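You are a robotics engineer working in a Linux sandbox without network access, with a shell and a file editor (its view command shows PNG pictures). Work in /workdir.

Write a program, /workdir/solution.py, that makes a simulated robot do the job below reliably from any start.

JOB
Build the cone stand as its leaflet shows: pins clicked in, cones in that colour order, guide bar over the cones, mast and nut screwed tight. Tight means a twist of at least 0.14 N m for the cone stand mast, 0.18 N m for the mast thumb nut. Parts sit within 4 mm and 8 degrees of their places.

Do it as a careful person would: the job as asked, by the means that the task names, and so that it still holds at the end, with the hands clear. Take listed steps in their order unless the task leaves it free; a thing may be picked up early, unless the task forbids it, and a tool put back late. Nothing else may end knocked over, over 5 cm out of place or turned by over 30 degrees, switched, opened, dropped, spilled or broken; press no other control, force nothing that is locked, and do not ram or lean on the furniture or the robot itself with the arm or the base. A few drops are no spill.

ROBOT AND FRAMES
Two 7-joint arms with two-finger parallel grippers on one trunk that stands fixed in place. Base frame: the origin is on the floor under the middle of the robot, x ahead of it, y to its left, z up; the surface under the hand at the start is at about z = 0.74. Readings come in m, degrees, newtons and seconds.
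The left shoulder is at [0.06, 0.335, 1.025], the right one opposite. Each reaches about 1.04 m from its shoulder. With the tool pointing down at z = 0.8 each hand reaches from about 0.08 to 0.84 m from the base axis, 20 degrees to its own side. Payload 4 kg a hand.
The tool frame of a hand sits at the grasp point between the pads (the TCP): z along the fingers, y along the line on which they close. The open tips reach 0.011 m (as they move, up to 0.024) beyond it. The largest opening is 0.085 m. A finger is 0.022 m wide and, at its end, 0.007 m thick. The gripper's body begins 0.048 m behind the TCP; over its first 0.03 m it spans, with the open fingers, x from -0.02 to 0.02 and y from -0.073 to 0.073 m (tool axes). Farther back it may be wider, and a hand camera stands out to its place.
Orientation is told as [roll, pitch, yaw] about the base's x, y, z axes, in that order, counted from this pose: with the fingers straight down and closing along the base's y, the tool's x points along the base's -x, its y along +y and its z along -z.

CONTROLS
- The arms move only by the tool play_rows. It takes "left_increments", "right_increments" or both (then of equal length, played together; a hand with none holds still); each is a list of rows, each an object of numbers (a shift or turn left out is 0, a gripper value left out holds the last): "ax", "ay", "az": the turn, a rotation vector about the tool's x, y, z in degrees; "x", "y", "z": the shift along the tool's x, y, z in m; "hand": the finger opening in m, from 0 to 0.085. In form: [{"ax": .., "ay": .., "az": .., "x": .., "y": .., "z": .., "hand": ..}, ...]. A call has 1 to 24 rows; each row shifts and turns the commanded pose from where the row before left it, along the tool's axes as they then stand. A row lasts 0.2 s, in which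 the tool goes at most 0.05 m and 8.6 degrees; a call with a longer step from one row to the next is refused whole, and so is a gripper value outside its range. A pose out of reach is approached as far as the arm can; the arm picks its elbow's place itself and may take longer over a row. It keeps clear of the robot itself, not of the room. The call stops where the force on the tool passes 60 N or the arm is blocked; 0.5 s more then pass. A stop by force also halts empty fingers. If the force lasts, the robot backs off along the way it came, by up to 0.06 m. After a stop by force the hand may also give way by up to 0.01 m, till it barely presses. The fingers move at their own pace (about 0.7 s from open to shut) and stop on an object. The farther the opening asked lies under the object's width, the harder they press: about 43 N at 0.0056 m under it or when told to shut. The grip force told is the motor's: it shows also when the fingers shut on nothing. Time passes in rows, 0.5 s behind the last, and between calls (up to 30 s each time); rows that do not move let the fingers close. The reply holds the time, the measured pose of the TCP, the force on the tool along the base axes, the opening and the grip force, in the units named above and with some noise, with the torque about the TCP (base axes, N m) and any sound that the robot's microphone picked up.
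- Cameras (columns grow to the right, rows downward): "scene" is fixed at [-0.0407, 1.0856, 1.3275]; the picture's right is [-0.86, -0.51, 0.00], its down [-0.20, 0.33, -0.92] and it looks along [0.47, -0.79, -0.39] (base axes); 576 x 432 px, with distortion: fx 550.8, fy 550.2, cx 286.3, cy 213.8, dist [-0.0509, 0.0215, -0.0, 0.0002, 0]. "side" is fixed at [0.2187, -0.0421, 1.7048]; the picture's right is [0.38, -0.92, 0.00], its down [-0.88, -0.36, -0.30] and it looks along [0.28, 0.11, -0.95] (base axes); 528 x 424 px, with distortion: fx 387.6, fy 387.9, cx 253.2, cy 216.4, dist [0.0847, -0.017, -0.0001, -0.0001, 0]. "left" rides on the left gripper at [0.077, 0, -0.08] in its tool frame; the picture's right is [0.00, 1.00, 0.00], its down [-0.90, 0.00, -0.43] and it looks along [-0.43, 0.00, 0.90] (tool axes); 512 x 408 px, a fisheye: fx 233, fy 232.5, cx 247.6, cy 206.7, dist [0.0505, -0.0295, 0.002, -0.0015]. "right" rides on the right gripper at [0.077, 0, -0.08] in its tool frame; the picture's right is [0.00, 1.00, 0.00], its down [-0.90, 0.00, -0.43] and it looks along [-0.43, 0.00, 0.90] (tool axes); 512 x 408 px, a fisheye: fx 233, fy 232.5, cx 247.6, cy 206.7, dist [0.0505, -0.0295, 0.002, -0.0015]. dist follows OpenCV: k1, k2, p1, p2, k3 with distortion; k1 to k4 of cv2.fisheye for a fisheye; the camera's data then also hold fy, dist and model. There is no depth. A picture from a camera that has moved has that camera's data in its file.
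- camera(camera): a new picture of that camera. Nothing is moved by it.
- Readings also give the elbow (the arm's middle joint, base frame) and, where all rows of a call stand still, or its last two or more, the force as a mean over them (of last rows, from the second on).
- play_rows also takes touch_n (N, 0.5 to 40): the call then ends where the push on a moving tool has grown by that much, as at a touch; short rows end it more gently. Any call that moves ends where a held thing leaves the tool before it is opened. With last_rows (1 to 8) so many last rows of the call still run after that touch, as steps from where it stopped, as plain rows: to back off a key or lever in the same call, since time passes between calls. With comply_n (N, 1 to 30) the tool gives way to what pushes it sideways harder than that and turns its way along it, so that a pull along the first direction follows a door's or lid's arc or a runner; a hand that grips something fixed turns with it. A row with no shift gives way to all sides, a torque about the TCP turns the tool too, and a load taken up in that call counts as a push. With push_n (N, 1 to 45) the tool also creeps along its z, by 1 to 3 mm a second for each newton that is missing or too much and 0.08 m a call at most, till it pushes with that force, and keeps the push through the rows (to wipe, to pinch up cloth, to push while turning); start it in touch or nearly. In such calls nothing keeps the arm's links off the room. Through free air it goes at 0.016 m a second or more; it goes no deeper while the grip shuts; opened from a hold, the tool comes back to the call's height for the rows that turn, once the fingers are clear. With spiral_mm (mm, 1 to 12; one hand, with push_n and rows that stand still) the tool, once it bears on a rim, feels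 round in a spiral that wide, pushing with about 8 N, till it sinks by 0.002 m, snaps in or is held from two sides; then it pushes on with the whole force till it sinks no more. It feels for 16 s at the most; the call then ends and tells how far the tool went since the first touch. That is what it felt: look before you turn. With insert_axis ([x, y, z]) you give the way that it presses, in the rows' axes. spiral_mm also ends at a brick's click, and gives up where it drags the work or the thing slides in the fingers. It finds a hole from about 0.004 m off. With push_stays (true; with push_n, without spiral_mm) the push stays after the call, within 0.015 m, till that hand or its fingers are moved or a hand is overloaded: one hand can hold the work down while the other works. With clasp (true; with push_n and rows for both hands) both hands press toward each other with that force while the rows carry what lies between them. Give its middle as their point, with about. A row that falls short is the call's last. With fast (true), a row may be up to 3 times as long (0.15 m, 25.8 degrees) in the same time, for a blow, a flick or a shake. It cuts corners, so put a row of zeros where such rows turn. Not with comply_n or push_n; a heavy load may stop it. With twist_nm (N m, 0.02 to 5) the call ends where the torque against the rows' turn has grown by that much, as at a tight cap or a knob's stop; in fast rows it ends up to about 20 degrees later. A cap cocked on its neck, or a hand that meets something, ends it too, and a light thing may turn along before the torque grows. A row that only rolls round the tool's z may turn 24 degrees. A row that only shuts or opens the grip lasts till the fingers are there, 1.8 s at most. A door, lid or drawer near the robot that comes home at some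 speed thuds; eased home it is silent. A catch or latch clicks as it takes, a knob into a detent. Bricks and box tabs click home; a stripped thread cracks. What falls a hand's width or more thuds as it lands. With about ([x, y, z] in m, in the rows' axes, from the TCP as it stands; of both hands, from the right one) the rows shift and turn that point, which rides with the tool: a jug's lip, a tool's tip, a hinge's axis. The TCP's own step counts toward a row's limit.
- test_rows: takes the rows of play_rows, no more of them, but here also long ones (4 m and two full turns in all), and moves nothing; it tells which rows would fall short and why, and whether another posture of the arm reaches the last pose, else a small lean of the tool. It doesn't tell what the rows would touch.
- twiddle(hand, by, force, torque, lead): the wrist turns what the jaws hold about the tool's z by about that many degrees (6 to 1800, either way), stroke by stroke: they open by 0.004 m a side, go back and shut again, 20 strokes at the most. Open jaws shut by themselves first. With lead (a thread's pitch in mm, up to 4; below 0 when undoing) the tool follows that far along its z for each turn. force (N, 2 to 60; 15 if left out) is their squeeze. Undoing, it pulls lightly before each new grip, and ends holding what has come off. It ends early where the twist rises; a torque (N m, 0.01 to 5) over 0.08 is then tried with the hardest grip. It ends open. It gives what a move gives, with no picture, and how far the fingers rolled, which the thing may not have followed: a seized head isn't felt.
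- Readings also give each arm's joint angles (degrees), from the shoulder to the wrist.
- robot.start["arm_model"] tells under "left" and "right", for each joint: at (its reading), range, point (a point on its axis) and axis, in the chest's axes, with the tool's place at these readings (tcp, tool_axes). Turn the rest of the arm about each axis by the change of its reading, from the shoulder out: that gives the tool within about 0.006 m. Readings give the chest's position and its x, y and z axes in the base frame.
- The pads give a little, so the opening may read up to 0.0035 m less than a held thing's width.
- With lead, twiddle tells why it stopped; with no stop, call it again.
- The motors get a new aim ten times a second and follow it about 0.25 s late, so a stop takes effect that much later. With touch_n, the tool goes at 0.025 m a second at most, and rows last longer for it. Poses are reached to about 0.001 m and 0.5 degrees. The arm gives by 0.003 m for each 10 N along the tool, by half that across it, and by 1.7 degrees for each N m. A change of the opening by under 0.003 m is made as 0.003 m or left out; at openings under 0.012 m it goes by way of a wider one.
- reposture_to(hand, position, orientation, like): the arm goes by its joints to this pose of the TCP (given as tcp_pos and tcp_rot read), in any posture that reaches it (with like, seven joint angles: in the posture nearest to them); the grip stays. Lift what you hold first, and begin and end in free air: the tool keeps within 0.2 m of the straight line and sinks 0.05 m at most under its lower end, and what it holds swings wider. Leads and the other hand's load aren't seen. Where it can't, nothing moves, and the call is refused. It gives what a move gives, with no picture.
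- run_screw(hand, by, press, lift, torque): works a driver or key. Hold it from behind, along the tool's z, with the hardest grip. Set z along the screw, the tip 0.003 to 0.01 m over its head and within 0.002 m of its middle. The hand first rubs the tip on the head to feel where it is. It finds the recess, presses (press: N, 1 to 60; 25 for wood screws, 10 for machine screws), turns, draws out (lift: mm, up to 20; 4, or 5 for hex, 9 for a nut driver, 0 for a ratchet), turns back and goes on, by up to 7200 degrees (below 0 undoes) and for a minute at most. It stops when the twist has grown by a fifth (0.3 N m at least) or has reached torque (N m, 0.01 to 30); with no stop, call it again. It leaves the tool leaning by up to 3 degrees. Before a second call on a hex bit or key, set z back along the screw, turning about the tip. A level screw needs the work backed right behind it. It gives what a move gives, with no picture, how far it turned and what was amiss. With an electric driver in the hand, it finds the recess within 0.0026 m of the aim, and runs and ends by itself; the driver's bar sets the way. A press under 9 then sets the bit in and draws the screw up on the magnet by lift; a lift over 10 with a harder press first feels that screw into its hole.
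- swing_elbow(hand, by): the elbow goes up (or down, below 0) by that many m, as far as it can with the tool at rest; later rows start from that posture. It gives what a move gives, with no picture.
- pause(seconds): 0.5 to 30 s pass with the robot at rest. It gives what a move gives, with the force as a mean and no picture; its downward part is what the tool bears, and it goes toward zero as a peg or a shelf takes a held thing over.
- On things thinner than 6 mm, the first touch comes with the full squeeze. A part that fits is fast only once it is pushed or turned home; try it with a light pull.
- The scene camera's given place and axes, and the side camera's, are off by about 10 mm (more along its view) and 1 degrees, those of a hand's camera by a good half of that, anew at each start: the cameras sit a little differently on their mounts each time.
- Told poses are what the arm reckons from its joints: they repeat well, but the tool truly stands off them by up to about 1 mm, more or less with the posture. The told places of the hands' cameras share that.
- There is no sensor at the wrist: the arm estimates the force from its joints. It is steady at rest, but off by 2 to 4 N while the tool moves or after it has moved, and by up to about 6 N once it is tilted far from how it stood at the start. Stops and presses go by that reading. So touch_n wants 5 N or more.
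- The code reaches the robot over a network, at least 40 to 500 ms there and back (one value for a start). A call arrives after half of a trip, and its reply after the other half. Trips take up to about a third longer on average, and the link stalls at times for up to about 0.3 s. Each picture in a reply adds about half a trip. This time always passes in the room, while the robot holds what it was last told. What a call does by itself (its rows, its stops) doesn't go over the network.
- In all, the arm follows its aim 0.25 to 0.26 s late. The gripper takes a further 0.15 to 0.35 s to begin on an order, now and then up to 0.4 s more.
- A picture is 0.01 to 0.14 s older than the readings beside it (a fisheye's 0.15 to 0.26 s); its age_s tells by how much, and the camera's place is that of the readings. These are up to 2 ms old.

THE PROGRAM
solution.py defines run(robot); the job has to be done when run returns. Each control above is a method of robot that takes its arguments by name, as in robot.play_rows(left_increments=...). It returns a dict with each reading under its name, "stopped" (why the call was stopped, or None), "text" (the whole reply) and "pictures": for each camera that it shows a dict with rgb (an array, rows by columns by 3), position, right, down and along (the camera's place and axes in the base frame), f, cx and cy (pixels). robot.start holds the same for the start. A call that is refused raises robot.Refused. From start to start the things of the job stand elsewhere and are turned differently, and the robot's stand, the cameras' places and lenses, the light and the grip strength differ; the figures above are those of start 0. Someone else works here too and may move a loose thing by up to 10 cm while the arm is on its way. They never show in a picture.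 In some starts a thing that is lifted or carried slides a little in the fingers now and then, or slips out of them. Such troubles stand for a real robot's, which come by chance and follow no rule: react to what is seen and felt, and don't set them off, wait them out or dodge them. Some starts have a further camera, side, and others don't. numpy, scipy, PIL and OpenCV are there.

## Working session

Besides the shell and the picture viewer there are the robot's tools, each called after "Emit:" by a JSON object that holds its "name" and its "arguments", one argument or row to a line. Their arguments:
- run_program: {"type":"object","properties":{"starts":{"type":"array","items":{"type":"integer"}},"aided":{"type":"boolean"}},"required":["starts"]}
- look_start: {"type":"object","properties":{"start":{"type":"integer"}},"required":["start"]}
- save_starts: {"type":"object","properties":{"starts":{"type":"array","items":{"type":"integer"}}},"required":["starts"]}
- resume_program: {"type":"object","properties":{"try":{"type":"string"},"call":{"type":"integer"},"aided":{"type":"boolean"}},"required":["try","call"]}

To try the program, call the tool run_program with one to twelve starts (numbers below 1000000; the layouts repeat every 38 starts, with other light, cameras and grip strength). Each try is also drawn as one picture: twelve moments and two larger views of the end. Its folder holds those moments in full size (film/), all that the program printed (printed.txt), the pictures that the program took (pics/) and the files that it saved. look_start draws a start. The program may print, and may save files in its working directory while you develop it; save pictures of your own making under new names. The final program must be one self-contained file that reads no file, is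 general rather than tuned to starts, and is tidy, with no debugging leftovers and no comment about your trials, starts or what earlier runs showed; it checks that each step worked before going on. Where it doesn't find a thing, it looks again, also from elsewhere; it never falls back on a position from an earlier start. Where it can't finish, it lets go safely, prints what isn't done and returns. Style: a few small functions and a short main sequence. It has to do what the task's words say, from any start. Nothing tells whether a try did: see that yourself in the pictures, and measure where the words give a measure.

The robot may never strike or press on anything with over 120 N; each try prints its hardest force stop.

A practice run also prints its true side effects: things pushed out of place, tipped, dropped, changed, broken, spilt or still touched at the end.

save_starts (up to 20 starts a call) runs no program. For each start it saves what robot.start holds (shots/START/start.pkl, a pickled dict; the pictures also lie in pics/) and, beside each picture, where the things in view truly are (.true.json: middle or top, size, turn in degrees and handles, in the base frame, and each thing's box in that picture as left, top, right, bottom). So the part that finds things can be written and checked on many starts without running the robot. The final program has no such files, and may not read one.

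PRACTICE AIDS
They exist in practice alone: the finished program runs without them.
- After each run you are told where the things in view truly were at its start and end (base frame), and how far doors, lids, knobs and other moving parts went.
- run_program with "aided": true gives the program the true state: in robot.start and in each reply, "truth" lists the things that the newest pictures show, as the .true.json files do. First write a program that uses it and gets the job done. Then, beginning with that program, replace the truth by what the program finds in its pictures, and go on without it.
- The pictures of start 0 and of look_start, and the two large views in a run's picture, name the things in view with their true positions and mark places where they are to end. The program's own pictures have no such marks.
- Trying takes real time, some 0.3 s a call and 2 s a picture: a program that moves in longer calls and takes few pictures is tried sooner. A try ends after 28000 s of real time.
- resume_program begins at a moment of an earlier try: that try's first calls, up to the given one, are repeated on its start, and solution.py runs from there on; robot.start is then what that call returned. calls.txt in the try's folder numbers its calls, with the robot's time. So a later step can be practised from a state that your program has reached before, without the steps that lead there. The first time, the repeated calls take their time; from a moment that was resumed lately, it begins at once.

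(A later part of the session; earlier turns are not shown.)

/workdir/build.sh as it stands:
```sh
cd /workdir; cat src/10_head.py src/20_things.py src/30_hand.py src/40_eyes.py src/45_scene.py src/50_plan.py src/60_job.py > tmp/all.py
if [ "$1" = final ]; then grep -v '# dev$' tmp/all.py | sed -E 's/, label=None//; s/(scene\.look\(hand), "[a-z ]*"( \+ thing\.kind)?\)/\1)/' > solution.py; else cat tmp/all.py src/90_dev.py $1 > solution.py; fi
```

```bash
cd /workdir && cat src/60_job.py src/90_dev.py
```

```text
# ---------------------------------------------------------------- the steps

SURVEY = np.array([(0.47, 0.18, 1.07, -160, 0), (0.52, 0.16, 1.07, -90, 15), (0.47, 0.22, 1.07, -20, 5),
                   (0.66, 0.16, 1.07, -10, 25), (0.55, 0.12, 1.07, 75, 15)])


class Job:
    def __init__(self, robot):
        self.hands = [Hand(robot, "left"), Hand(robot, "right")]
        self.scene = Scene(robot, self.hands)
        self.tried = []  # the hands and leans taken so far in this step

    def way(self, hand, goal):
        return route(hand, hand.pose, goal, laden_balls(hand.pose, hand.opening, hand.held), self.scene.known(but=hand.held))

    def travel(self, hand, goal):
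        """Brings a hand to a pose, with the other hand out of the way."""
        for other in self.hands:
            if other is not hand and np.linalg.norm(other.pose[:3] - other.rest[:3]) > 0.05:
                self.park(other)
        if hand.twisted() and not hand.held:
            self.park(hand)
        poses = self.way(hand, goal)
        if poses is None:
            raise Setback(f"the {hand.name} hand finds no clear way")
        hand.go(*poses)

    def park(self, hand):
        aside = np.r_[hand.rest[:3], hand.pose[3:]]
        for goal in (aside, hand.rest)[::1 if hand.twisted() else -1]:
            poses = self.way(hand, goal)
            if poses is not None:
                hand.move(*poses)
                break
        if np.linalg.norm(hand.pose[:3] - hand.rest[:3]) > 0.1:
            raise Setback(f"the {hand.name} hand can't get out of the way")
        if hand.twisted():
            note("UNTWIST", hand.name, hand.joints)  # dev
            hand.untwist()
            note("   ->", hand.joints, hand.pose)  # dev

    def survey(self):
        """Looks over the table from high up till all the kit is found, and at what has fallen from close by."""
        views = []
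        for aside in (0, 0.1):
            for hand in sorted(self.hands, key=lambda hand: -np.linalg.norm(hand.pose[:3] - hand.rest[:3])):
                for pose in [] if hand.held else SURVEY + (aside / 3, aside, 0, 0, 0):
                    self.travel(hand, pose * [1, hand.side, 1, hand.side, 1])
                    views.append(self.scene.look(hand, "survey"))
            missing = self.scene.take_stock(views)
            if not missing:
                break
        else:
            raise Setback(f"the {missing[0].kind} is nowhere to be seen")
        for thing in self.scene.loose():
            if thing.lying():
                self.scene.measure_fallen(thing, views + self.look_round(thing))
        note("stock", [(t.kind, error(t)) for t in self.scene.known()])  # dev
        return views

    def look_round(self, thing):
        """Pictures of a thing from close by and from all sides, by both hands."""
        views, middle = [], thing.world(UP[:3] * thing.height / 2)
        for hand in [hand for hand in self.hands if not hand.held]:
            for turn in (120, 40, -40, -120):
                poses = np.array([np.r_[middle[:2] + back * (hand.shoulder[:2] - middle[:2]), z,
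                                        hand.bearing(middle) + turn * hand.side, 0]
                                  for back in np.arange(0, 0.4, 0.04) for z in (0.86, 0.9, 0.94)])
                clear = clearance(poses, hand_balls(hand.opening), self.scene.known())
                for pose in poses[(hand.strain(poses) < 0.97) & (clear > 0.03)][:1]:
                    if self.way(hand, pose) is not None:
                        self.travel(hand, pose)
                        views.append(self.scene.look(hand, "calibrate"))
        return views

    def prepare(self):
        """Finds the kit, and from close views of the base how the cameras truly sit."""
        for hand in self.hands:
            hand.go(np.r_[hand.pose[:2], 1.08, hand.pose[3:]])
        self.scene.calibrate(self.survey() + self.look_round(self.scene.base))
        note("mounts", np.array(self.scene.mounts) * [57, 57, 57, 1e3, 1e3, 1e3], self.scene.cone_order)  # dev

    def confirm(self, hand, thing):
        gone = self.scene.confirm(self.scene.look(hand, "confirm " + thing.kind), thing.root())
        if gone:
            raise Setback(f"the {gone[0].kind} has been moved")

    def pick(self, hand, thing, hold, heading):
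        """Takes the thing and lifts it clear of its seat."""
        self.tried.append((hand, hold.lean))
        pose = hand_pose(thing.pose, hold, heading)
        self.travel(hand, pose + UP * max(over(thing, pose), min(TRAVEL - pose[2], 0.1)))
        hand.grip(hold.width + SLACK)
        self.confirm(hand, thing)
        pose = hand_pose(thing.pose, hold, heading)
        hand.go(pose + UP * over(thing, pose), within=0.001)
        self.confirm(hand, thing)
        if hold.turn is not None or thing.lying():
            heading += (thing.pose[3] - heading + 90) % 180 - 90
        pose = hand_pose(thing.pose, hold, heading)
        if hand.lower(pose + UP * 0.001, touch=8) > 0.004:
            raise Setback(f"the fingers met something at the {thing.kind}")
        hand.go(pose, within=0.0008)
        hand.grip(0)
        if not -0.004 < hand.opening - hold.width < 0.003:
            note("opening", hand.opening)  # dev
            thing.seat, thing.lost = None, True
            raise Setback(f"the fingers missed the {thing.kind}")
        hand.take(thing, hold)
        self.scene.look(hand, "gripped")  # dev
        hand.move(pose + UP * 0.015, step=0.008)
        hand.go(pose + UP * 0.04)
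        self.scene.look(hand, "lifted")  # dev

    def fetch(self, thing, goal, rise):
        """Picks the thing up so that it can be taken to the goal, if need be by way of a better place on the table."""
        for _ in range(4):
            things = self.scene.known()
            cost, hand, hold, heading = plan_transfer(self.hands, thing, goal, rise, things, self.tried)
            awkward = cost + 20 * (thing.lying() and thing.kind not in BLOCK_SEATS)
            if awkward < 12:
                break
            relay_cost, spot, first = plan_relay(self.hands, thing, goal, rise, things, self.tried)
            if relay_cost + 5 >= awkward:
                break
            note("relay", thing.kind, round(cost, 1), round(relay_cost, 1), spot, first[0].name, first[1].lean, first[2])  # dev
            self.pick(first[0], thing, *first[1:])
            self.set_down(first[0], spot)
            self.tried = []
        if cost == np.inf:
            raise Setback(f"no hand can bring the {thing.kind}")
        note("plan", thing.kind, round(cost, 1), hand.name, hold.offset[2].round(3), hold.lean, heading, hand.joints)  # dev
        self.pick(hand, thing, hold, heading)
        return hand

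    def carry(self, hand, goal, rise):
        """Brings the held thing to so far over the goal, and tells the heading that it took for it."""
        headings, costs = rate_headings(hand, Thing(hand.held.kind, goal), hand.hold, rise, self.scene.known(but=hand.held))
        for i in np.argsort(costs + abs(headings - hand.pose[3]) / 200)[:4]:
            pose = hand_pose(goal, hand.hold, headings[i]) + UP * rise
            if costs[i] < np.inf and self.way(hand, pose) is not None:
                self.travel(hand, pose)
                return headings[i]
        raise Setback(f"the {hand.name} hand can't bring the {hand.held.kind} to its place")

    def set_down(self, hand, spot):
        pose = hand_pose(spot, hand.hold, self.carry(hand, spot, 0.06))
        hand.go(pose + UP * 0.015)
        hand.lower(pose - UP * 0.008)
        hand.held.pose = spot.copy()
        self.release(hand)

    def release(self, hand):
        thing = hand.let_go()
        hand.grip(hand.hold.width + SLACK)
        hand.go(hand.pose + UP * over(thing, hand.pose))

    def feel_rim(self, hand, seated, rim, aside):
        """Sets the held part down just beside its seat, and tells how much higher than thought the hand is then."""
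        beside = seated + np.r_[aside, rim, 0, 0]
        hand.go(beside + UP * 0.008)
        higher = hand.lower(beside - UP * 0.012) - 0.012
        note("rim", round(higher * 1000, 1))  # dev
        if higher < -0.009:
            raise Setback(f"the {hand.held.kind} doesn't meet its seat")
        return higher

    def find_hole(self, hand, seated, rim):
        """Feels the held stud into its hole in the base."""
        inward = self.scene.base.pose[:2] - seated[:2]
        top = seated[2] + rim + self.feel_rim(hand, seated, rim, 0.008 * inward / np.linalg.norm(inward))
        for x, y in ((0, 0), (0.003, 0), (-0.002, 0.003), (-0.002, -0.003)):
            aim = np.r_[seated[:2] + (x, y), top, seated[3:]]
            hand.shift(UP[:3] * (top + 0.005 - hand.pose[2]))
            hand.go(aim + UP * 0.004, within=0.0008)
            for touch in (7, 10):
                if hand.pose[2] > top - 0.0025:
                    hand.lower(aim - UP * 0.012, touch)
                    note("touch", touch, (hand.pose - aim)[:3] * 1000)  # dev
            if hand.pose[2] > top - 0.0025:
                top = hand.pose[2]
                hand.play([{}] * 2, push_n=8, spiral_mm=5, insert_axis=(-hand.axes[2]).tolist())
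                note("spiral", (hand.pose - aim)[:3] * 1000, hand.reply["stopped"])  # dev
            if hand.pose[2] < top - 0.0025:
                return
            top = hand.pose[2] + 0.0005
        raise Setback(f"the {hand.held.kind} doesn't find its hole")

    def slip_on(self, hand, seated, rim):
        """Lowers the held part over its post; where it lands on the post, lifts it and tries a little to each side."""
        if rim < 0.01:
            seated = seated + UP * self.feel_rim(hand, seated, rim, 0.006 * axes(seated[3])[:2, 1])
        for number in range(60):
            radius, angle = 0.0007 * np.sqrt(number), 2.4 * number
            aim = seated + np.r_[radius * np.cos(angle), radius * np.sin(angle), 0, 0, 0]
            if hand.pose[2] < seated[2] + rim + 0.004:
                hand.shift(UP[:3] * (seated[2] + rim + 0.005 - hand.pose[2]))
            hand.go(aim + UP * (rim + 0.005), within=0.0008)
            left = hand.lower(aim - UP * 0.008) - 0.008
            note("peck", number, round(left * 1000, 1), hand.force)  # dev
            if left < max(rim - 0.008, rim / 2):
                break
        else:
            raise Setback(f"the {hand.held.kind} doesn't find its post")
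        for touch in (8, 12):
            if left > 0.002:
                left = hand.lower(aim - UP * 0.009, touch) - 0.009
                note("deeper", touch, round(left * 1000, 1), hand.force)  # dev
        if left > 0.007:
            raise Setback(f"the {hand.held.kind} doesn't go down on its post")

    def click(self, hand):
        """Presses the held pin straight down till it snaps in."""
        start, pressed = hand.pose.copy(), np.zeros(3)
        for _ in range(22):
            shift = np.r_[start[:2] - hand.pose[:2], -0.003]
            hand.shift(shift, np.zeros(3))
            pressed += shift
            snapped = "snap" in hand.reply["text"]
            if snapped or hand.force[2] > 50 or hand.pose[2] < start[2] - 0.012:
                break
        note("click", snapped, (hand.pose - start)[:3] * 1000, hand.force)  # dev
        hand.shift(*[(UP[:3] * (hand.pose[2] - start[2]) - pressed) / 2] * 2)
        if not snapped:
            raise Setback("the pin doesn't click in")

    def fit(self, kind, hole, z, rim):
        """Puts a part of this kind on its seat, z over the table, which it meets so much higher, and lets go."""
        base = self.scene.base
        seat, rise = (*hole, z, -90), rim + 0.014
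        hand = next((hand for hand in self.hands if hand.held), None)
        hand = hand or self.fetch(self.scene.next_part(kind), base.place(*seat), rise)
        thing, heading = hand.held, self.carry(hand, base.place(*seat), rise)
        self.confirm(hand, base)
        note("   joints", hand.pose, hand.joints)  # dev
        seated = hand_pose(base.place(*seat), hand.hold, heading)
        if kind in ("mast", "pin"):
            self.find_hole(hand, seated, rim)
        else:
            self.slip_on(hand, seated, rim)
        if kind == "pin":
            self.click(hand)
            seat = (*hole, 0.006, -90)
        self.scene.look(hand, "seated")  # dev
        thing.seat = base, seat
        self.release(hand)
        thing.pose = base.place(*seat)
        self.scene.look(hand, "fitted " + kind)  # dev

    def plan_strokes(self, thing, width, low):
        """The hand, hold and first and last heading for the longest strokes round an upright part."""
        others = [other for other in self.scene.known(but=thing) if other.kind != "bar"]
        for lean, least in ((0, 120), (10, 100), (18, 90), (25, 80), (32, 50)):
            for hand in sorted(self.hands, key=lambda hand: np.linalg.norm(hand.shoulder - thing.pose[:3])):
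                hold = hold_at(width, low, lean)
                headings, costs = rate_headings(hand, thing, hold, 0, others)
                headings = headings[(costs < 4) & (abs(headings - hand.bearing(thing.pose)) < 145)]
                longest = max(np.split(headings, np.flatnonzero(np.diff(headings) > 10) + 1), key=len)
                if len(longest) and longest[-1] - longest[0] >= least:
                    return hand, hold, longest[-1], longest[0]
        raise Setback(f"no hand can turn the {thing.kind}")

    def screw(self, kind, grip, degrees, pitch, tight):
        """Turns the part, stroke by stroke, till it has gone so many degrees in all; if tight, till its twist stops it."""
        thing = self.scene.fitted(kind)
        hand, hold, first, last = self.plan_strokes(thing, *grip)
        note("strokes", hand.name, hold.lean, first, last, hand.joints)  # dev
        middle = hand_pose(thing.pose, hold, (first + last) / 2)
        self.travel(hand, middle + UP * over(thing, middle))
        hand.grip(hold.width + 0.012)
        self.confirm(hand, thing)
        if hand.lower(hand_pose(thing.pose, hold, middle[3])) > 0.004:
            raise Setback(f"the fingers met something at the {kind}")
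        stops = 0
        while (stops < 2 and thing.turned < degrees + 900) if tight else thing.turned < degrees - 10:
            start = hand_pose(thing.pose, hold, first) - UP * pitch * min(thing.turned, degrees) / 360
            hand.go(start, within=0.001)
            hand.grip(0)
            if abs(hand.opening - hold.width) > 0.004:
                raise Setback(f"the fingers missed the {kind}")
            ending = tight and thing.turned > degrees - 60
            sweep = min(first - last, max(degrees - 50 - thing.turned, 60) if tight else degrees - thing.turned)
            count = int(sweep / (5 if ending else 8.4 if hold.lean else 20)) + 1
            stopped = hand.play([row(turn=-sweep / count * tool_axes(start)[2])] * count, about=[0, 0, PAD], twist_nm=0.3)
            done = first - hand.pose[3]
            thing.turned += done
            note("  stroke", round(thing.turned), round(done), hand.opening, hand.reply[hand.name + "_grasp_force"], hand.reply[hand.name + "_torque"], bool(stopped), "crack" in hand.reply["text"], hand.joints)  # dev
            stops = stops + 1 if stopped and thing.turned > degrees else 0
            hand.grip(hold.width + 0.012)
            if not hold.lean and done > 20:
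                hand.play([row(turn=[0, 0, -done / count])] * count)
        hand.go(np.r_[hand.pose[:3], middle[3:]])
        hand.go(hand.pose + UP * over(thing, hand.pose))
        self.scene.look(hand, "stroke")  # dev
        if tight and stops < 2:
            raise Setback(f"the {kind} doesn't get tight")

    def square_bar(self):
        """Shuts the jaws round the bar's stem where it should lie, which turns it over the cones."""
        bar = self.scene.fitted("bar")
        options = []
        for hand in self.hands:
            for lean in (0, 15, 25, 35):
                for turn, ahead in ((0, 0.033), (180, -0.033)):
                    hold = Hold(np.array([ahead, 0, 0.001 + pad_corner(lean)]), lean, 0.012, turn)
                    headings, costs = rate_headings(hand, bar, hold, 0.035, self.scene.known(but=bar))
                    options += [(cost + LEANS[lean], hand, hand_pose(bar.pose, hold, heading))
                                for heading, cost in zip(headings, costs) if cost < np.inf]
        if not options:
            raise Setback("no hand can reach the guide bar")
        _, hand, pose = min(options, key=lambda option: option[0])
        note("square", hand.name, pose)  # dev
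        self.travel(hand, pose + UP * 0.035)
        hand.grip(0.045)
        self.scene.look(hand, "square")  # dev
        if hand.lower(pose) > 0.004:
            raise Setback("the fingers met something at the guide bar")
        hand.go(pose, within=0.0006)
        hand.grip(0)
        hand.grip(0.03)
        hand.go(pose + UP * 0.035)
        self.scene.look(hand, "squared")  # dev

    def recover(self):
        """After a setback, gets the hands clear of the work and finds what was lost."""
        for hand in self.hands:
            if hand.pose[2] < 1.05:
                if not hand.held:
                    hand.grip(min(max(hand.opening + 0.01, 0.03), 0.085))
                hand.move(hand.pose + UP * 0.04, step=0.01)
        self.survey()

    def attempt(self, step, *args):
        self.tried = []
        for number in range(5):
            try:
                if number:
                    self.recover()
                return step(*args)
            except Setback as setback:
                note("SETBACK", setback, [hand.joints for hand in self.hands])  # dev
                reason = str(setback)
        raise Setback(reason)


def run(robot):
    job = Job(robot)
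    try:
        job.prepare()
        job.attempt(job.fit, "mast", MAST_HOLE, 0.011, 0.005)
        job.attempt(job.screw, "mast", COLLAR, 1450, 0.00125, True)
        for hole in PIN_HOLES:
            job.attempt(job.fit, "pin", hole, 0.0125, 0.0035)
        for hole in PIN_HOLES:
            job.attempt(job.fit, "holder", hole, 0.016, 0.070)
        for colour, hole in zip(job.scene.cone_order, PIN_HOLES):
            job.attempt(job.fit, colour, hole, 0.021, 0.065)
        job.attempt(job.fit, "bar", MAST_HOLE, 0.206, 0.026)
        job.attempt(job.fit, "nut", MAST_HOLE, 0.224, 0.008)
        job.attempt(job.screw, "nut", (0.025, 0.0015), 2040, 0.001, False)
        job.attempt(job.square_bar)
        job.attempt(job.screw, "nut", (0.025, 0.0015), 2190, 0.001, True)
        for hand in job.hands:
            job.park(hand)
    except Setback as setback:
        print("not done:", setback)


# ---- development logging only
import pickle
np.set_printoptions(suppress=True,precision=3,linewidth=250)
NAMES={'cone stand base':'base','cone stand mast':'mast','spool pin':'pin','cone holder':'holder','hemming thread cone':'cone','thread guide bar':'bar','mast thumb nut':'nut','pin block':'block','cone stand leaflet':'leaflet'}
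def true_pose(t):
    k=NAMES[t['name']]; p=np.array([*t['centre'][:2],t['foot_top_z'][0],t['yaw'],0],float)
    if k=='bar': p[:3]+=axes(p[3])@[0,0.0288,0]; p[3]-=90
    if k=='block': p[3]+=90
    if k=='leaflet': p[3]+=90; p[:3]+=axes(p[3])@[-0.0965,0,0]
    return k,p
class _D: n=0; t=0; log=None; truth=[]
def note(*a):
    _D.log=_D.log or open('log.txt','w'); print(f'[{_D.t:.0f}]',*a,file=_D.log,flush=True)
def _k(th): return 'cone' if th.kind in COLOURS else th.kind
def error(th):
    c=[t for t in _D.truth if NAMES[t['name']]==_k(th)]
    if not c: return None
    if th.lying(): return 'L',(min((th.world(UP[:3]*th.height/2)-t['centre'] for t in c),key=np.linalg.norm)*1e3).round(1).tolist()
    p=min((true_pose(t)[1] for t in c),key=lambda p:np.linalg.norm(p[:2]-th.pose[:2]))
    return ((th.pose[:2]-p[:2])*1e3).round(1).tolist()+[round(float((th.pose[3]-p[3]+180)%360-180),1)]*(th.kind in('base','bar','block','leaflet'))
def record(s,hand,r,label):
    _D.t=hand.reply['time']; pic=r['pictures'][hand.name]; truth=r.get('truth',[])
    pickle.dump(dict(pic=pic,hand=hand.name,tcp=hand.tcp,axes=hand.axes,pose=hand.pose,w=hand.opening,truth=truth,label=label,mounts=np.array(s.mounts),held=s.things.index(hand.held) if hand.held else None,hold=tuple(hand.hold or ()),lost=[t.root().lost for t in s.things],things=[(t.kind,t.pose.copy(),t.seat[0].kind if t.seat else None) for t in s.things]),open(f'v{_D.n:03d}.pkl','wb')); _D.n+=1
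    _D.truth=[t for t in truth if t['name'] in NAMES]
    if hand.held:
        c=[t for t in _D.truth if NAMES[t['name']]==_k(hand.held)]
        if c:
            t=min(c,key=lambda t:np.linalg.norm(np.array(t['centre'])-hand.pose[:3])); m=hand.held.world(np.array([.0288*(hand.held.kind=='bar'),0,hand.held.height/2]))
            note(f'v{_D.n-1} {label} {hand.held.kind}: off',np.round((np.array(t['centre'])-m)@axes(hand.pose[3])*1000,1),'tilt',t['tilt'],'w',hand.opening)
    elif label.startswith(('fitted','stroke','square')):
        note(f'v{_D.n-1}',label,' '.join(f"{NAMES[t['name']]}({t['centre'][0]},{t['centre'][1]},{t['foot_top_z'][0]} y{t['yaw']:.0f} t{t['tilt']})" for t in _D.truth if (np.hypot(*(t['centre'][:2]-hand.pose[:2]))<0.05 or 'base' in t['name'] or (t['tilt']>5 and 'leaf' not in t['name']))))
    elif label.startswith('confirm'): note(f'v{_D.n-1}',label)
```

```bash
cd /workdir && sh build.sh && python -c "import solution"
```

```text
(no output)
```

Emit:
{"name": "run_program", "arguments": {
  "starts": [49,38],
  "aided": true
}}

```text
start 49: the program ran to its end; ended at 1536 s after 832 calls; force stops 0; side effects: none; picture: runs/033_start49/film.png
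truly, at the start (base frame, m): cone stand base middle [0.729, 0.221, 0.748], turned -82.0 degrees; cone holder middle [0.442, 0.26, 0.762], turned 58.0 degrees; hemming thread cone middle [0.645, -0.045, 0.789], turned 69.0 degrees; cone holder middle [0.674, -0.186, 0.762], turned -5.0 degrees; hemming thread cone middle [0.898, -0.156, 0.789], turned 175.0 degrees; cone holder middle [0.439, 0.024, 0.762], turned -22.0 degrees; hemming thread cone middle [0.405, 0.104, 0.789], turned 93.0 degrees; thread guide bar middle [0.565, 0.26, 0.746], turned 87.0 degrees; cone stand mast middle [0.749, 0.05, 0.869], turned -87.0 degrees; spool pin middle [0.604, 0.041, 0.796], turned -87.0 degrees; spool pin middle [0.649, 0.044, 0.796], turned -87.0 degrees; spool pin middle [0.694, 0.047, 0.796], turned -87.0 degrees; mast thumb nut middle [0.739, -0.097, 0.747], turned 81.0 degrees; pin block middle [0.679, 0.046, 0.753], turned -87.0 degrees; quilt block frame middle [0.645, 0.485, 0.749], turned -90.0 degrees
truly, at the end (base frame, m): cone stand base middle [0.729, 0.221, 0.748], turned -82.0 degrees; cone holder middle [0.698, 0.287, 0.778], turned 59.0 degrees; hemming thread cone middle [0.698, 0.287, 0.81], turned 69.0 degrees; cone holder middle [0.717, 0.148, 0.778], turned 45.0 degrees; hemming thread cone middle [0.709, 0.218, 0.81], turned -165.0 degrees; cone holder middle [0.708, 0.218, 0.778], turned -2.0 degrees; hemming thread cone middle [0.717, 0.148, 0.81], turned 92.0 degrees; thread guide bar middle [0.738, 0.222, 0.952], turned -81.0 degrees; cone stand mast middle [0.767, 0.226, 0.859], turned -65.0 degrees; spool pin middle [0.698, 0.287, 0.786], turned -78.0 degrees; spool pin middle [0.707, 0.218, 0.786], turned -29.0 degrees; spool pin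 middle [0.717, 0.148, 0.786], turned -76.0 degrees; mast thumb nut middle [0.767, 0.226, 0.966], turned 70.0 degrees; square patch middle [0.545, 0.635, 0.753], turned -90.0 degrees; quilt block frame middle [0.645, 0.485, 0.749], turned -90.0 degrees; strip patch middle [0.575, 0.7, 0.753], turned -90.0 degrees

start 38: the program ran to its end; ended at 782 s after 406 calls; force stops 0; side effects: none; picture: runs/033_start38/film.png
truly, at the start (base frame, m): cone stand base middle [0.64, 0.242, 0.748], turned 173.0 degrees; cone holder middle [0.504, -0.136, 0.762], turned -121.0 degrees; hemming thread cone middle [0.722, -0.131, 0.789], turned -26.0 degrees; cone holder middle [0.518, -0.015, 0.762], turned -178.0 degrees; hemming thread cone middle [0.606, -0.113, 0.789], turned -156.0 degrees; cone holder middle [0.465, 0.105, 0.762], turned 31.0 degrees; hemming thread cone middle [0.392, -0.048, 0.789], turned -34.0 degrees; thread guide bar middle [0.381, 0.317, 0.746], turned -7.0 degrees; cone stand mast middle [0.729, 0.084, 0.869], turned -86.0 degrees; spool pin middle [0.585, 0.075, 0.796], turned -86.0 degrees; spool pin middle [0.63, 0.078, 0.796], turned -86.0 degrees; spool pin middle [0.675, 0.081, 0.796], turned -86.0 degrees; mast thumb nut middle [0.638, 0.003, 0.747], turned 75.0 degrees; pin block middle [0.66, 0.08, 0.753], turned -86.0 degrees; cone stand leaflet middle [0.878, 0.138, 0.873], turned -89.0 degrees; quilt block frame middle [0.595, 0.535, 0.749], turned -90.0 degrees
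truly, at the end (base frame, m): cone stand base middle [0.64, 0.242, 0.748], turned 173.0 degrees; cone holder middle [0.504, -0.136, 0.762], turned -121.0 degrees; hemming thread cone middle [0.722, -0.131, 0.789], turned -26.0 degrees; cone holder middle [0.432, 0.033, 0.762], turned 180.0 degrees; hemming thread cone middle [0.606, -0.113, 0.789], turned -156.0 degrees; cone holder middle [0.465, 0.105, 0.762], turned 31.0 degrees; hemming thread cone middle [0.392, -0.048, 0.789], turned -34.0 degrees; thread guide bar middle [0.381, 0.317, 0.746], turned -7.0 degrees; cone stand mast middle [0.613, 0.116, 0.765], turned -105.0 degrees; spool pin middle [0.585, 0.075, 0.796], turned -86.0 degrees; spool pin middle [0.63, 0.078, 0.796], turned -86.0 degrees; spool pin middle [0.674, 0.08, 0.796], turned -85.0 degrees; mast thumb nut middle [0.638, 0.003, 0.747], turned 75.0 degrees; pin block middle [0.66, 0.08, 0.753], turned -86.0 degrees; cone stand leaflet middle [0.878, 0.138, 0.873], turned -89.0 degrees; quilt block frame middle [0.595, 0.535, 0.749], turned -90.0 degrees
not done: the fingers missed the mast
```

```bash
cd /workdir && cut -c1-260 runs/033_start49/log.txt | grep -v stroke | head -230
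```

```text
[62]    candidate base 0.64 0.94 [ 0.729  0.222  0.74  97.888 -0.   ]
[62]    ends base [np.float64(-0.4955102824523028), np.float64(-1.24458318842189)]
[62]    candidate block 0.42 0.69 [ 0.679  0.046  0.74   3.471 -0.   ]
[62]    ends block [np.float64(-1.2316575334431064), np.float64(-0.09294628763568434)]
[62]    candidate print 0.2 0.65 [ 0.832  0.108  0.74   1.07  60.3  ]
[62]    order {'orange': array([0.468, 0.   , 0.121]), 'teal': array([0.   , 0.318, 0.   ]), 'pink': array([0.106, 0.   , 0.62 ])}
[62]    candidate orange 0.44 0.77 [ 0.645 -0.044  0.74   2.38   0.   ]
[62]    candidate teal 0.45 0.63 [ 0.898 -0.155  0.74   1.591  0.   ]
[62]    candidate pink 0.48 0.81 [ 0.404  0.105  0.74  -0.554 -0.   ]
[62]    candidate holder 0.48 0.73 [ 0.674 -0.185  0.74   0.627  0.   ]
[62]    candidate holder 0.45 0.74 [ 0.438  0.024  0.74   0.248 -0.   ]
[62]    candidate holder 0.42 0.76 [0.44  0.261 0.74  0.443 0.   ]
[62]    candidate bar 0.28 0.74 [  0.536   0.263   0.74  357.478   0.   ]
[62]    candidate nut 0.49 0.77 [ 0.739 -0.096  0.74   0.203  0.   ]
[62] stock [('base', [-0.2, 0.9, -0.1]), ('block', [0.3, 0.2, 0.5]), ('leaflet', None), ('orange', [-0.2, 0.6]), ('teal', [0.4, 1.4]), ('pink', [-1.3, 0.8]), ('holder', [-0.3, 0.7]), ('holder', [-0.6, 0.3]), ('holder', [-2.1, 1.2]), ('bar', [-0.6, 1.4, 0.5]), 
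[124] mounts [[ 0.199 -0.031  0.237 -0.448 -1.868  2.823]
 [-0.138  0.067 -0.184 -3.899  0.847  8.894]] ('orange', 'teal', 'pink')
[124] plan mast 4.6 left 0.071 -40 100.0 [-29.5, 14.7, -1.3, 78.9, 0.3, 86.1, 28.5]
[141] v18 confirm mast
[141]    see block True 79 0.95 [-1.478 -1.042  0.     0.149 -0.   ] [-0.9, -0.9, 0.5]
[144] v19 confirm mast
[144]    see block True 78 0.94 [ 0.032 -0.16   0.    -0.058 -0.   ] [-0.9, -1.0, 0.5]
[160] v20 gripped mast: off [0.7 0.4 2. ] tilt 0 w 0.0101
[165] v21 lifted mast: off [0.5 0.2 1.8] tilt 0 w 0.0101
[169] v22 confirm base mast: off [0.1 0.4 1.8] tilt 0 w 0.0101
[169]    see base True 80 1.0 [ 0.858 -0.974  0.    -0.193 -0.   ] [0.4, -0.4, -0.2]
[169]    joints [  0.766   0.228   0.842 120.043 -39.901] [-7.3, 55.6, 0.1, 68.1, -49.8, 51.2, -82.1]
[169] rim -1.9
[169] touch 7 [-0.792 -0.447 -5.073]
[179] v23 seated mast: off [ 0.4 -0.5  2. ] tilt 0 w 0.0101
[185] v24 fitted mast base(0.729,0.221,0.74 y-82 t0) mast(0.767,0.226,0.751 y-66 t0)
[196] v25 confirm mast
[196]    see base True 98 0.95 [-0.169  0.969 -0.     0.128 -0.   ] [0.2, 0.6, -0.1]
[469] plan pin 0.4 left 0.043 0 10.0 [8.7, 45.6, 0.4, 46.7, 0.4, 69.7, -3.4]
[475] v27 confirm pin
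[475]    see block True 78 0.95 [-0.234  1.199  0.    -0.099  0.   ] [-1.1, 0.2, 0.4]
[478] v28 confirm pin
[478]    see block True 76 0.94 [ 0.08  -0.114  0.     0.067 -0.   ] [-1.0, 0.1, 0.5]
[487] v29 gripped pin: off [ 0.8 -0.3  0.5] tilt 0 w 0.012
[492] v30 lifted pin: off [0.6 0.1 0.1] tilt 0 w 0.012
[497] v31 confirm base pin: off [ 0.6 -0.2  0. ] tilt 0 w 0.012
[497]    see base True 107 0.98 [ 0.15  -0.383 -0.     0.189 -0.   ] [0.4, 0.2, 0.1]
[497]    joints [ 0.699  0.288  0.814 20.     0.1  ] [5.8, 56.3, 5.1, 56.6, -4.4, 67.2, -21.3]
[497] rim 0.2
[497] touch 7 [ 0.645 -0.021  0.   ]
[497] touch 10 [ 0.96  -0.061  0.   ]
[497] spiral [-2.242 -1.125 -5.199] stopped in row 2 (left hand): it sank and bears again, or is held from two sides; the commanded pose is now the measured one
[497] click True [-0.1  0.  -5. ] [-3.5  0.9  9.8]
[520] v32 seated pin: off [1.2 0.2 0.5] tilt 1 w 0.012
[526] v33 fitted pin base(0.729,0.221,0.74 y-82 t0) pin(0.697,0.287,0.746 y-78 t1)
[526] plan pin 2.0 left 0.047 25 10.0 [6.2, 53.6, 5.3, 56.4, -4.1, 69.5, -21.7]
[532] v34 confirm pin
[532]    see block True 79 0.99 [0.686 0.426 0.    0.183 0.   ] [-0.4, 0.5, 0.6]
[535] v35 confirm pin
[535]    see block True 74 0.96 [-0.058 -0.63   0.    -0.1    0.   ] [-0.4, -0.1, 0.5]
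[545] v36 gripped pin: off [0.3 0.3 0.5] tilt 0 w 0.012
[550] v37 lifted pin: off [ 1.1 -0.5  0.5] tilt 0 w 0.012
[554] v38 confirm base pin: off [ 0.9 -0.2  0.8] tilt 0 w 0.012
[554]    see base True 82 0.94 [-0.284 -0.176 -0.     0.071 -0.   ] [0.1, -0.0, 0.2]
[554]    joints [ 0.708  0.218  0.816 69.858 25.   ] [34.5, 61.7, 33.0, 56.4, -4.0, 65.1, -85.9]
[554] rim -0.0
[554] touch 7 [-0.572 -0.02  -1.009]
[554] touch 10 [ 0.288 -0.205 -0.665]
[554] spiral [-1.107 -1.252 -6.556] None
[554] click True [ 0.094 -0.218 -3.809] [-1.9  0.8 15.1]
[590] v39 seated pin: off [ 0.5 -0.1  0.9] tilt 1 w 0.0116
[596] v40 fitted pin base(0.729,0.221,0.74 y-82 t0) pin(0.707,0.217,0.746 y-29 t1)
[596] plan pin 0.9 left 0.045 15 20.0 [34.6, 59.9, 33.4, 53.8, -3.2, 69.9, -86.6]
[602] v41 confirm pin
[602]    see block True 71 0.97 [ 0.117  0.16   0.    -0.079 -0.   ] [-0.3, 0.0, 0.5]
[605] v42 confirm pin
[605]    see block True 71 0.96 [-0.161 -0.047  0.     0.116 -0.   ] [-0.5, -0.0, 0.6]
[614] v43 gripped pin: off [ 0.5 -0.2  0.5] tilt 0 w 0.012
[618] v44 lifted pin: off [-0.1 -0.7  0.7] tilt 0 w 0.012
[623] v45 confirm base pin: off [ 0.7 -0.3  1.1] tilt 0 w 0.012
[623]    see base True 90 0.95 [-0.346 -0.242 -0.    -0.246  0.   ] [-0.2, -0.2, -0.1]
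[623]    joints [ 0.718  0.149  0.816 30.4   15.1  ] [28.1, 55.4, 16.8, 61.7, -2.8, 54.2, -48.5]
[623] rim 0.1
[623] touch 7 [-0.679  0.03  -3.105]
[623] click True [ 0.706  0.22  -7.172] [-5.1  2.7 21. ]
[646] v46 seated pin: off [ 0.6 -0.1  0.7] tilt 2 w 0.0116
[651] v47 fitted pin base(0.729,0.221,0.74 y-82 t0) pin(0.718,0.149,0.746 y-76 t2)
[651] plan holder 1.6 left 0.035 0 70.0 [28.2, 53.3, 17.0, 60.0, -2.4, 57.9, -48.3]
[658] v48 confirm holder
[658]    see holder True 74 0.9 [ 0.033 -0.104  0.    -0.09   0.   ] [-1.0, 0.1]
[661] v49 confirm holder
[661]    see holder True 79 0.9 [0.304 0.16  0.    0.026 0.   ] [-0.7, 0.3]
[670] v50 gripped holder: off [-0.3  0.2  0.5] tilt 0 w 0.0256
[674] v51 lifted holder: off [-0.3 -0.2  0.5] tilt 0 w 0.0256
[679] v52 confirm base holder: off [-0.9 -0.2 -0.4] tilt 0 w 0.0256
[679]    see base True 65 0.94 [ 0.257  0.154 -0.     0.047  0.   ] [0.0, -0.1, -0.0]
[679]    joints [ 0.697  0.288  0.875 70.399 -0.2  ] [11.8, 53.7, 21.3, 52.6, -17.7, 76.5, -64.9]
[679] peck 0 0.3 [0.1 1.2 0.9]
[687] v53 seated holder: off [-0.8 -0.4  0.2] tilt 0 w 0.0256
[692] v54 fitted holder base(0.729,0.221,0.74 y-82 t0) holder(0.698,0.286,0.756 y59 t0) pin(0.698,0.287,0.746 y-78 t1)
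[692] plan holder 3.3 left 0.039 25 50.0 [11.8, 56.5, 20.2, 56.5, -18.3, 69.8, -63.7]
[698] v55 confirm holder
[698]    see holder True 46 1.0 [-0.84   0.95   0.     0.059 -0.   ] [-0.2, 1.2]
[702] v56 confirm holder
[702]    see holder True 43 0.99 [ 0.451 -0.167  0.    -0.157 -0.   ] [0.2, 1.0]
[709] v57 gripped holder: off [-0.9 -0.2  0.5] tilt 0 w 0.0249
[714] v58 lifted holder: off [-1.  -0.5  0.1] tilt 0 w 0.0249
[719] v59 confirm base holder: off [-0.8 -0.5  0.2] tilt 1 w 0.0249
[719]    see base True 87 0.89 [-0.237  0.328 -0.     0.178 -0.   ] [-0.2, 0.2, 0.1]
[719]    joints [ 0.707  0.218  0.878 70.042 24.7  ] [33.9, 57.7, 33.4, 52.5, -3.3, 72.5, -84.1]
[719] peck 0 0.3 [0.3 0.6 2.7]
[728] v60 seated holder: off [-0.9 -0.9  0.2] tilt 0 w 0.0249
[732] v61 fitted holder base(0.729,0.221,0.74 y-82 t0) holder(0.708,0.217,0.756 y-2 t0) pin(0.707,0.218,0.746 y-29 t1)
[732] plan holder 3.4 left 0.039 25 -30.0 [34.4, 61.1, 32.9, 55.8, -3.7, 66.4, -85.8]
[740] v62 confirm holder
[740]    see holder True 46 1.0 [-0.97  -0.523  0.    -0.182 -0.   ] [-0.5, 1.1]
[744] v63 confirm holder
[744]    see holder True 45 0.99 [ 0.01  -0.02   0.    -0.378 -0.   ] [-0.4, 1.1]
[752] v64 gripped holder: off [ 0.4 -0.3  0.5] tilt 0 w 0.0256
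[757] v65 lifted holder: off [ 0.8 -0.8  0.4] tilt 0 w 0.0256
[762] v66 confirm base holder: off [ 0.9 -0.2  0.3] tilt 0 w 0.0256
[762]    see base True 86 0.91 [-0.388 -0.716 -0.    -0.132  0.   ] [-0.6, -0.5, 0.0]
[762]    joints [ 0.718  0.149  0.879 19.816 24.9  ] [32.5, 46.0, 18.4, 73.5, 4.5, 43.0, -44.4]
[762] peck 0 0.1 [-1.  -0.8  2.6]
[770] v67 seated holder: off [ 0.1 -0.2  0.4] tilt 1 w 0.0256
[775] v68 fitted holder base(0.729,0.221,0.74 y-82 t0) holder(0.717,0.148,0.756 y45 t0) pin(0.717,0.148,0.746 y-76 t1)
[775] plan orange 0.5 left 0.101 15 -30.0 [32.8, 50.2, 18.5, 76.1, 4.0, 36.8, -46.1]
[782] v69 confirm orange
[782]    see orange True 96 0.82 [-1.367  0.145  0.    -1.772  0.   ] [-0.8, 1.2]
[785] v70 confirm orange
[785]    see orange True 96 0.71 [ 0.162  0.278  0.    -1.938  0.   ] [-0.6, 1.5]
[793] v71 gripped orange: off [ 0.8 -0.4 -0. ] tilt 0 w 0.0217
[798] v72 lifted orange: off [ 0.8 -0.9  0.4] tilt 0 w 0.0217
[803] v73 confirm base orange: off [ 1.6  0.2 -0.5] tilt 0 w 0.0217
[803]    see base True 87 0.92 [ 0.7    1.281 -0.     0.236 -0.   ] [0.1, 0.8, 0.2]
[803]    joints [  0.697   0.287   0.942 -29.873  15.4  ] [-5.9, 39.7, -11.5, 69.3, 0.4, 57.8, 27.7]
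[803] peck 0 -0.1 [0.8 2.1 2.2]
[811] v74 seated orange: off [ 1.5 -0.4  0.1] tilt 0 w 0.0217
[816] v75 fitted orange base(0.729,0.221,0.74 y-82 t0) holder(0.698,0.287,0.756 y59 t0) cone(0.699,0.287,0.761 y69 t0) pin(0.698,0.287,0.746 y-78 t1)
[816] plan teal 6.3 right 0.103 35 20.0 [-51.5, 17.5, -32.4, 77.8, 9.0, 87.4, 19.8]
[830] v76 confirm teal
[830]    see teal True 81 0.91 [-2.178 -1.876 -0.    -0.597 -0.   ] [0.7, -0.2]
[833] v77 confirm teal
[833]    see teal True 90 0.86 [-0.113  0.073  0.    -3.968 -0.   ] [0.6, -0.1]
[841] v78 gripped teal: off [-0.5 -0.2 -0. ] tilt 0 w 0.0217
[847] v79 lifted teal: off [-0.2  0.4  0.2] tilt 0 w 0.0217
[853] v80 confirm base teal: off [-0.7  0.9 -0. ] tilt 0 w 0.0217
[853]    see base True 72 0.92 [ 1.026 -1.301 -0.    -0.338  0.   ] [1.1, -0.5, -0.1]
[853]    joints [ 0.709  0.22   0.942 39.658 35.4  ] [31.7, 59.9, -29.1, 41.0, 33.3, 48.5, -14.4]
[853] peck 0 -0.1 [-1.3  1.3  0.7]
[862] v81 seated teal: off [-0.9  0.8  0.1] tilt 0 w 0.0217
[867] v82 fitted teal base(0.729,0.221,0.74 y-82 t0) cone(0.709,0.218,0.761 y-165 t0) holder(0.708,0.218,0.756 y-2 t0) pin(0.707,0.218,0.746 y-29 t0)
[867] plan pink 0.8 left 0.101 15 10.0 [-27.5, 14.8, 1.0, 78.7, -0.2, 86.6, 28.2]
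[881] v83 confirm pink
[881]    see pink True 96 0.52 [ 0.13   0.651  0.    -0.968  0.   ] [-1.0, 1.0]
[884] v84 confirm pink
[884]    see pink True 96 0.51 [ 0.611  0.363  0.    -1.528  0.   ] [-0.4, 1.3]
[892] v85 gripped pink: off [ 0.3 -0.5 -0. ] tilt 0 w 0.0217
[897] v86 lifted pink: off [-0.2  0.2 -0.2] tilt 1 w 0.0217
[902] v87 confirm base pink: off [ 0.3 -0.7 -0.6] tilt 0 w 0.0217
[902]    see base True 76 0.83 [-1.042  0.667  0.     0.215 -0.   ] [0.1, 0.2, 0.1]
[902]    joints [ 0.717  0.148  0.942  9.674 15.2  ] [12.2, 46.5, -15.4, 56.5, 20.7, 65.9, -37.8]
[902] peck 0 0.5 [0.4 0.6 2.2]
[910] v88 seated pink: off [-0.6 -0.4 -0.5] tilt 0 w 0.0217
[915] v89 fitted pink base(0.729,0.221,0.74 y-82 t0) holder(0.717,0.148,0.756 y45 t0) cone(0.717,0.148,0.761 y92 t0) pin(0.717,0.148,0.746 y-76 t1)
[915] relay bar inf 5.6 [  0.54    0.02    0.74  188.119   0.   ] left 0 -2.323445265864791
[924] v90 confirm bar
[924]    see bar True 134 0.44 [ 0.014  0.571  0.    -0.691  0.   ] [-0.7, 1.3, -0.0]
[928] v91 confirm bar
[928]    see bar True 132 0.39 [ 0.619 -0.629  0.    -0.31   0.   ] [-0.1, 0.7, -0.3]
[935] v92 gripped bar: off [ 0.2 -0.3  0.2] tilt 0 w 0.022
[939] v93 lifted bar: off [-0.1 -0.1  0. ] tilt 0 w 0.022
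[939] plan bar 4.4 left 0.014 15 8.118988235844256 [7.0, 64.1, -55.6, 76.7, 53.8, 66.6, 104.0]
[967] v94 confirm bar
[967]    see bar True 94 0.58 [-1.837  0.219  0.     0.942  0.   ] [-0.3, 0.7, 0.1]
[972] v95 confirm bar
[972]    see bar True 82 0.04 [ 1.159 -0.008 -0.     0.466  0.   ] [-24.4, -43.8, 5.5]
[972] SETBACK the bar has been moved [[27.7, 47.3, -18.4, 92.5, 41.7, 38.3, -79.8], [-42.9, 16.1, -20.3, 77.9, 5.6, 86.7, 23.2]]
[993] UNTWIST left [-75.0, 45.6, -89.8, 70.6, 32.3, 102.9, 86.0]
[993]    -> [-29.3, 14.7, -1.0, 79.0, 0.0, 86.2, 28.6] [ 0.431  0.529  1.09  -0.201  0.2  ]
[1050]    candidate bar 0.22 0.67 [  0.563   0.065   0.74  184.459  -0.   ]
[1050] stock [('base', [-0.7, 1.7, 0.1]), ('block', [-0.1, 1.0, 0.4]), ('leaflet', None), ('orange', [-1.9, 2.0]), ('teal', [-2.0, 1.7]), ('pink', [-0.2, 2.4]), ('holder', [-0.2, 2.4]), ('holder', [-1.0, 1.7]), ('holder', [-0.9, 2.0]), ('bar', [-0.8, 1.0, 0.5]
[1050] plan bar 10.7 left 0.016 25 4.458732656535517 [-59.0, 19.5, -44.3, 78.3, 13.4, 87.6, 15.5]
[1063] v106 confirm bar
[1063]    see bar True 94 0.48 [-0.356  0.207  0.     0.459  0.   ] [-1.2, 1.3, 0.9]
[1066] v107 confirm bar
[1066]    see bar True 85 0.56 [-0.009 -0.363  0.    -0.455  0.   ] [-1.2, 0.9, 0.5]
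[1075] v108 gripped bar: off [ 0.8 -0.4  0.3] tilt 0 w 0.022
[1080] v109 lifted bar: off [ 0.1  0.4 -0.1] tilt 1 w 0.022
[1086] v110 confirm base bar: off [1.3 0.1 0. ] tilt 0 w 0.022
[1086]    see base True 75 0.9 [ 0.76  -1.145 -0.    -0.32  -0.   ] [0.0, 0.5, -0.3]
[1086]    joints [ 0.765  0.227  1.004  8.    25.5  ] [-2.1, 43.8, -32.3, 58.7, 37.3, 62.0, -38.0]
[1086] peck 0 23.8 [0.  0.4 0.7]
[1086] peck 1 24.3 [0.6 1.2 1. ]
[1086] peck 2 23.7 [-0.7 -0.1  0.5]
[1086] peck 3 26.0 [ 0.4 -1.8  1.5]
[1086] peck 4 -0.3 [ 1.2 -1.3  2.5]
[1116] v111 seated bar: off [0.9 0.3 0.6] tilt 0 w 0.022
[1121] v112 fitted bar base(0.729,0.221,0.74 y-82 t0) bar(0.738,0.222,0.939 y-82 t7) mast(0.767,0.226,0.746 y-66 t0)
[1121] plan nut 2.7 left 0.016 25 -20.0 [-1.6, 44.5, -30.4, 60.9, 37.0, 59.3, -39.0]
[1128] v113 confirm nut
[1128]    see nut True 50 0.64 [-0.544  0.37   0.    -0.196  0.   ] [0.2, 1.7]
[1131] v114 confirm nut
[1131]    see nut True 50 0.7 [-0.2   -0.866  0.    -0.079  0.   ] [0.0, 0.9]
[1139] v115 gripped nut: off [-0.1 -0.1  0.5] tilt 0 w 0.0256
[1144] v116 lifted nut: off [ 0.4  0.2 -0.1] tilt 0 w 0.0256
[1149] v117 confirm base nut: off [ 0.5  0.2 -0.3] tilt 0 w 0.0253
[1149]    see base True 76 0.93 [-0.147  0.293 -0.     0.233  0.   ] [-0.1, 0.8, -0.0]
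[1149]    joints [  0.768   0.226   1.004 -19.815  25.   ] [-13.0, 47.4, -46.1, 57.5, 34.6, 61.3, -5.4]
[1149] rim -0.6
[1149] peck 0 7.7 [ 0.5 -1.   2.4]
[1149] peck 1 -0.1 [-1.1 -2.1  1.1]
[1166] v118 seated nut: off [1.  0.1 1.2] tilt 0 w 0.0249
[1171] v119 fitted nut base(0.729,0.221,0.74 y-82 t0) bar(0.738,0.222,0.939 y-82 t7) mast(0.767,0.226,0.746 y-66 t0) nut(0.767,0.226,0.964 y85 t0)
[1176] v120 confirm nut
[1176]    see base True 81 0.89 [ 0.446  0.128 -0.    -0.06   0.   ] [0.3, 1.0, -0.1]
[1461] square left [ 0.735  0.223  0.96   7.916 15.   ]
[1466] v122 square base(0.729,0.221,0.74 y-82 t0) cone(0.709,0.218,0.761 y-165 t0) holder(0.708,0.218,0.756 y-2 t0) bar(0.738,0.227,0.945 y-94 t1) mast(0.767,0.226,0.746 y-66 t0) pin(0.707,0.218,0.746 y-29 t0) nut(0.767,0.226,0.958 y-143 t0)
[1477] v123 squared base(0.729,0.221,0.74 y-82 t0) cone(0.709,0.218,0.761 y-165 t0) holder(0.708,0.218,0.756 y-2 t0) bar(0.738,0.222,0.945 y-82 t1) mast(0.767,0.226,0.746 y-66 t0) pin(0.707,0.218,0.746 y-29 t0) nut(0.767,0.226,0.958 y-143 t0)
[1482] v124 confirm nut
[1482]    see base True 77 0.91 [-0.066 -0.125 -0.    -0.046  0.   ] [0.2, 0.8, -0.1]
```

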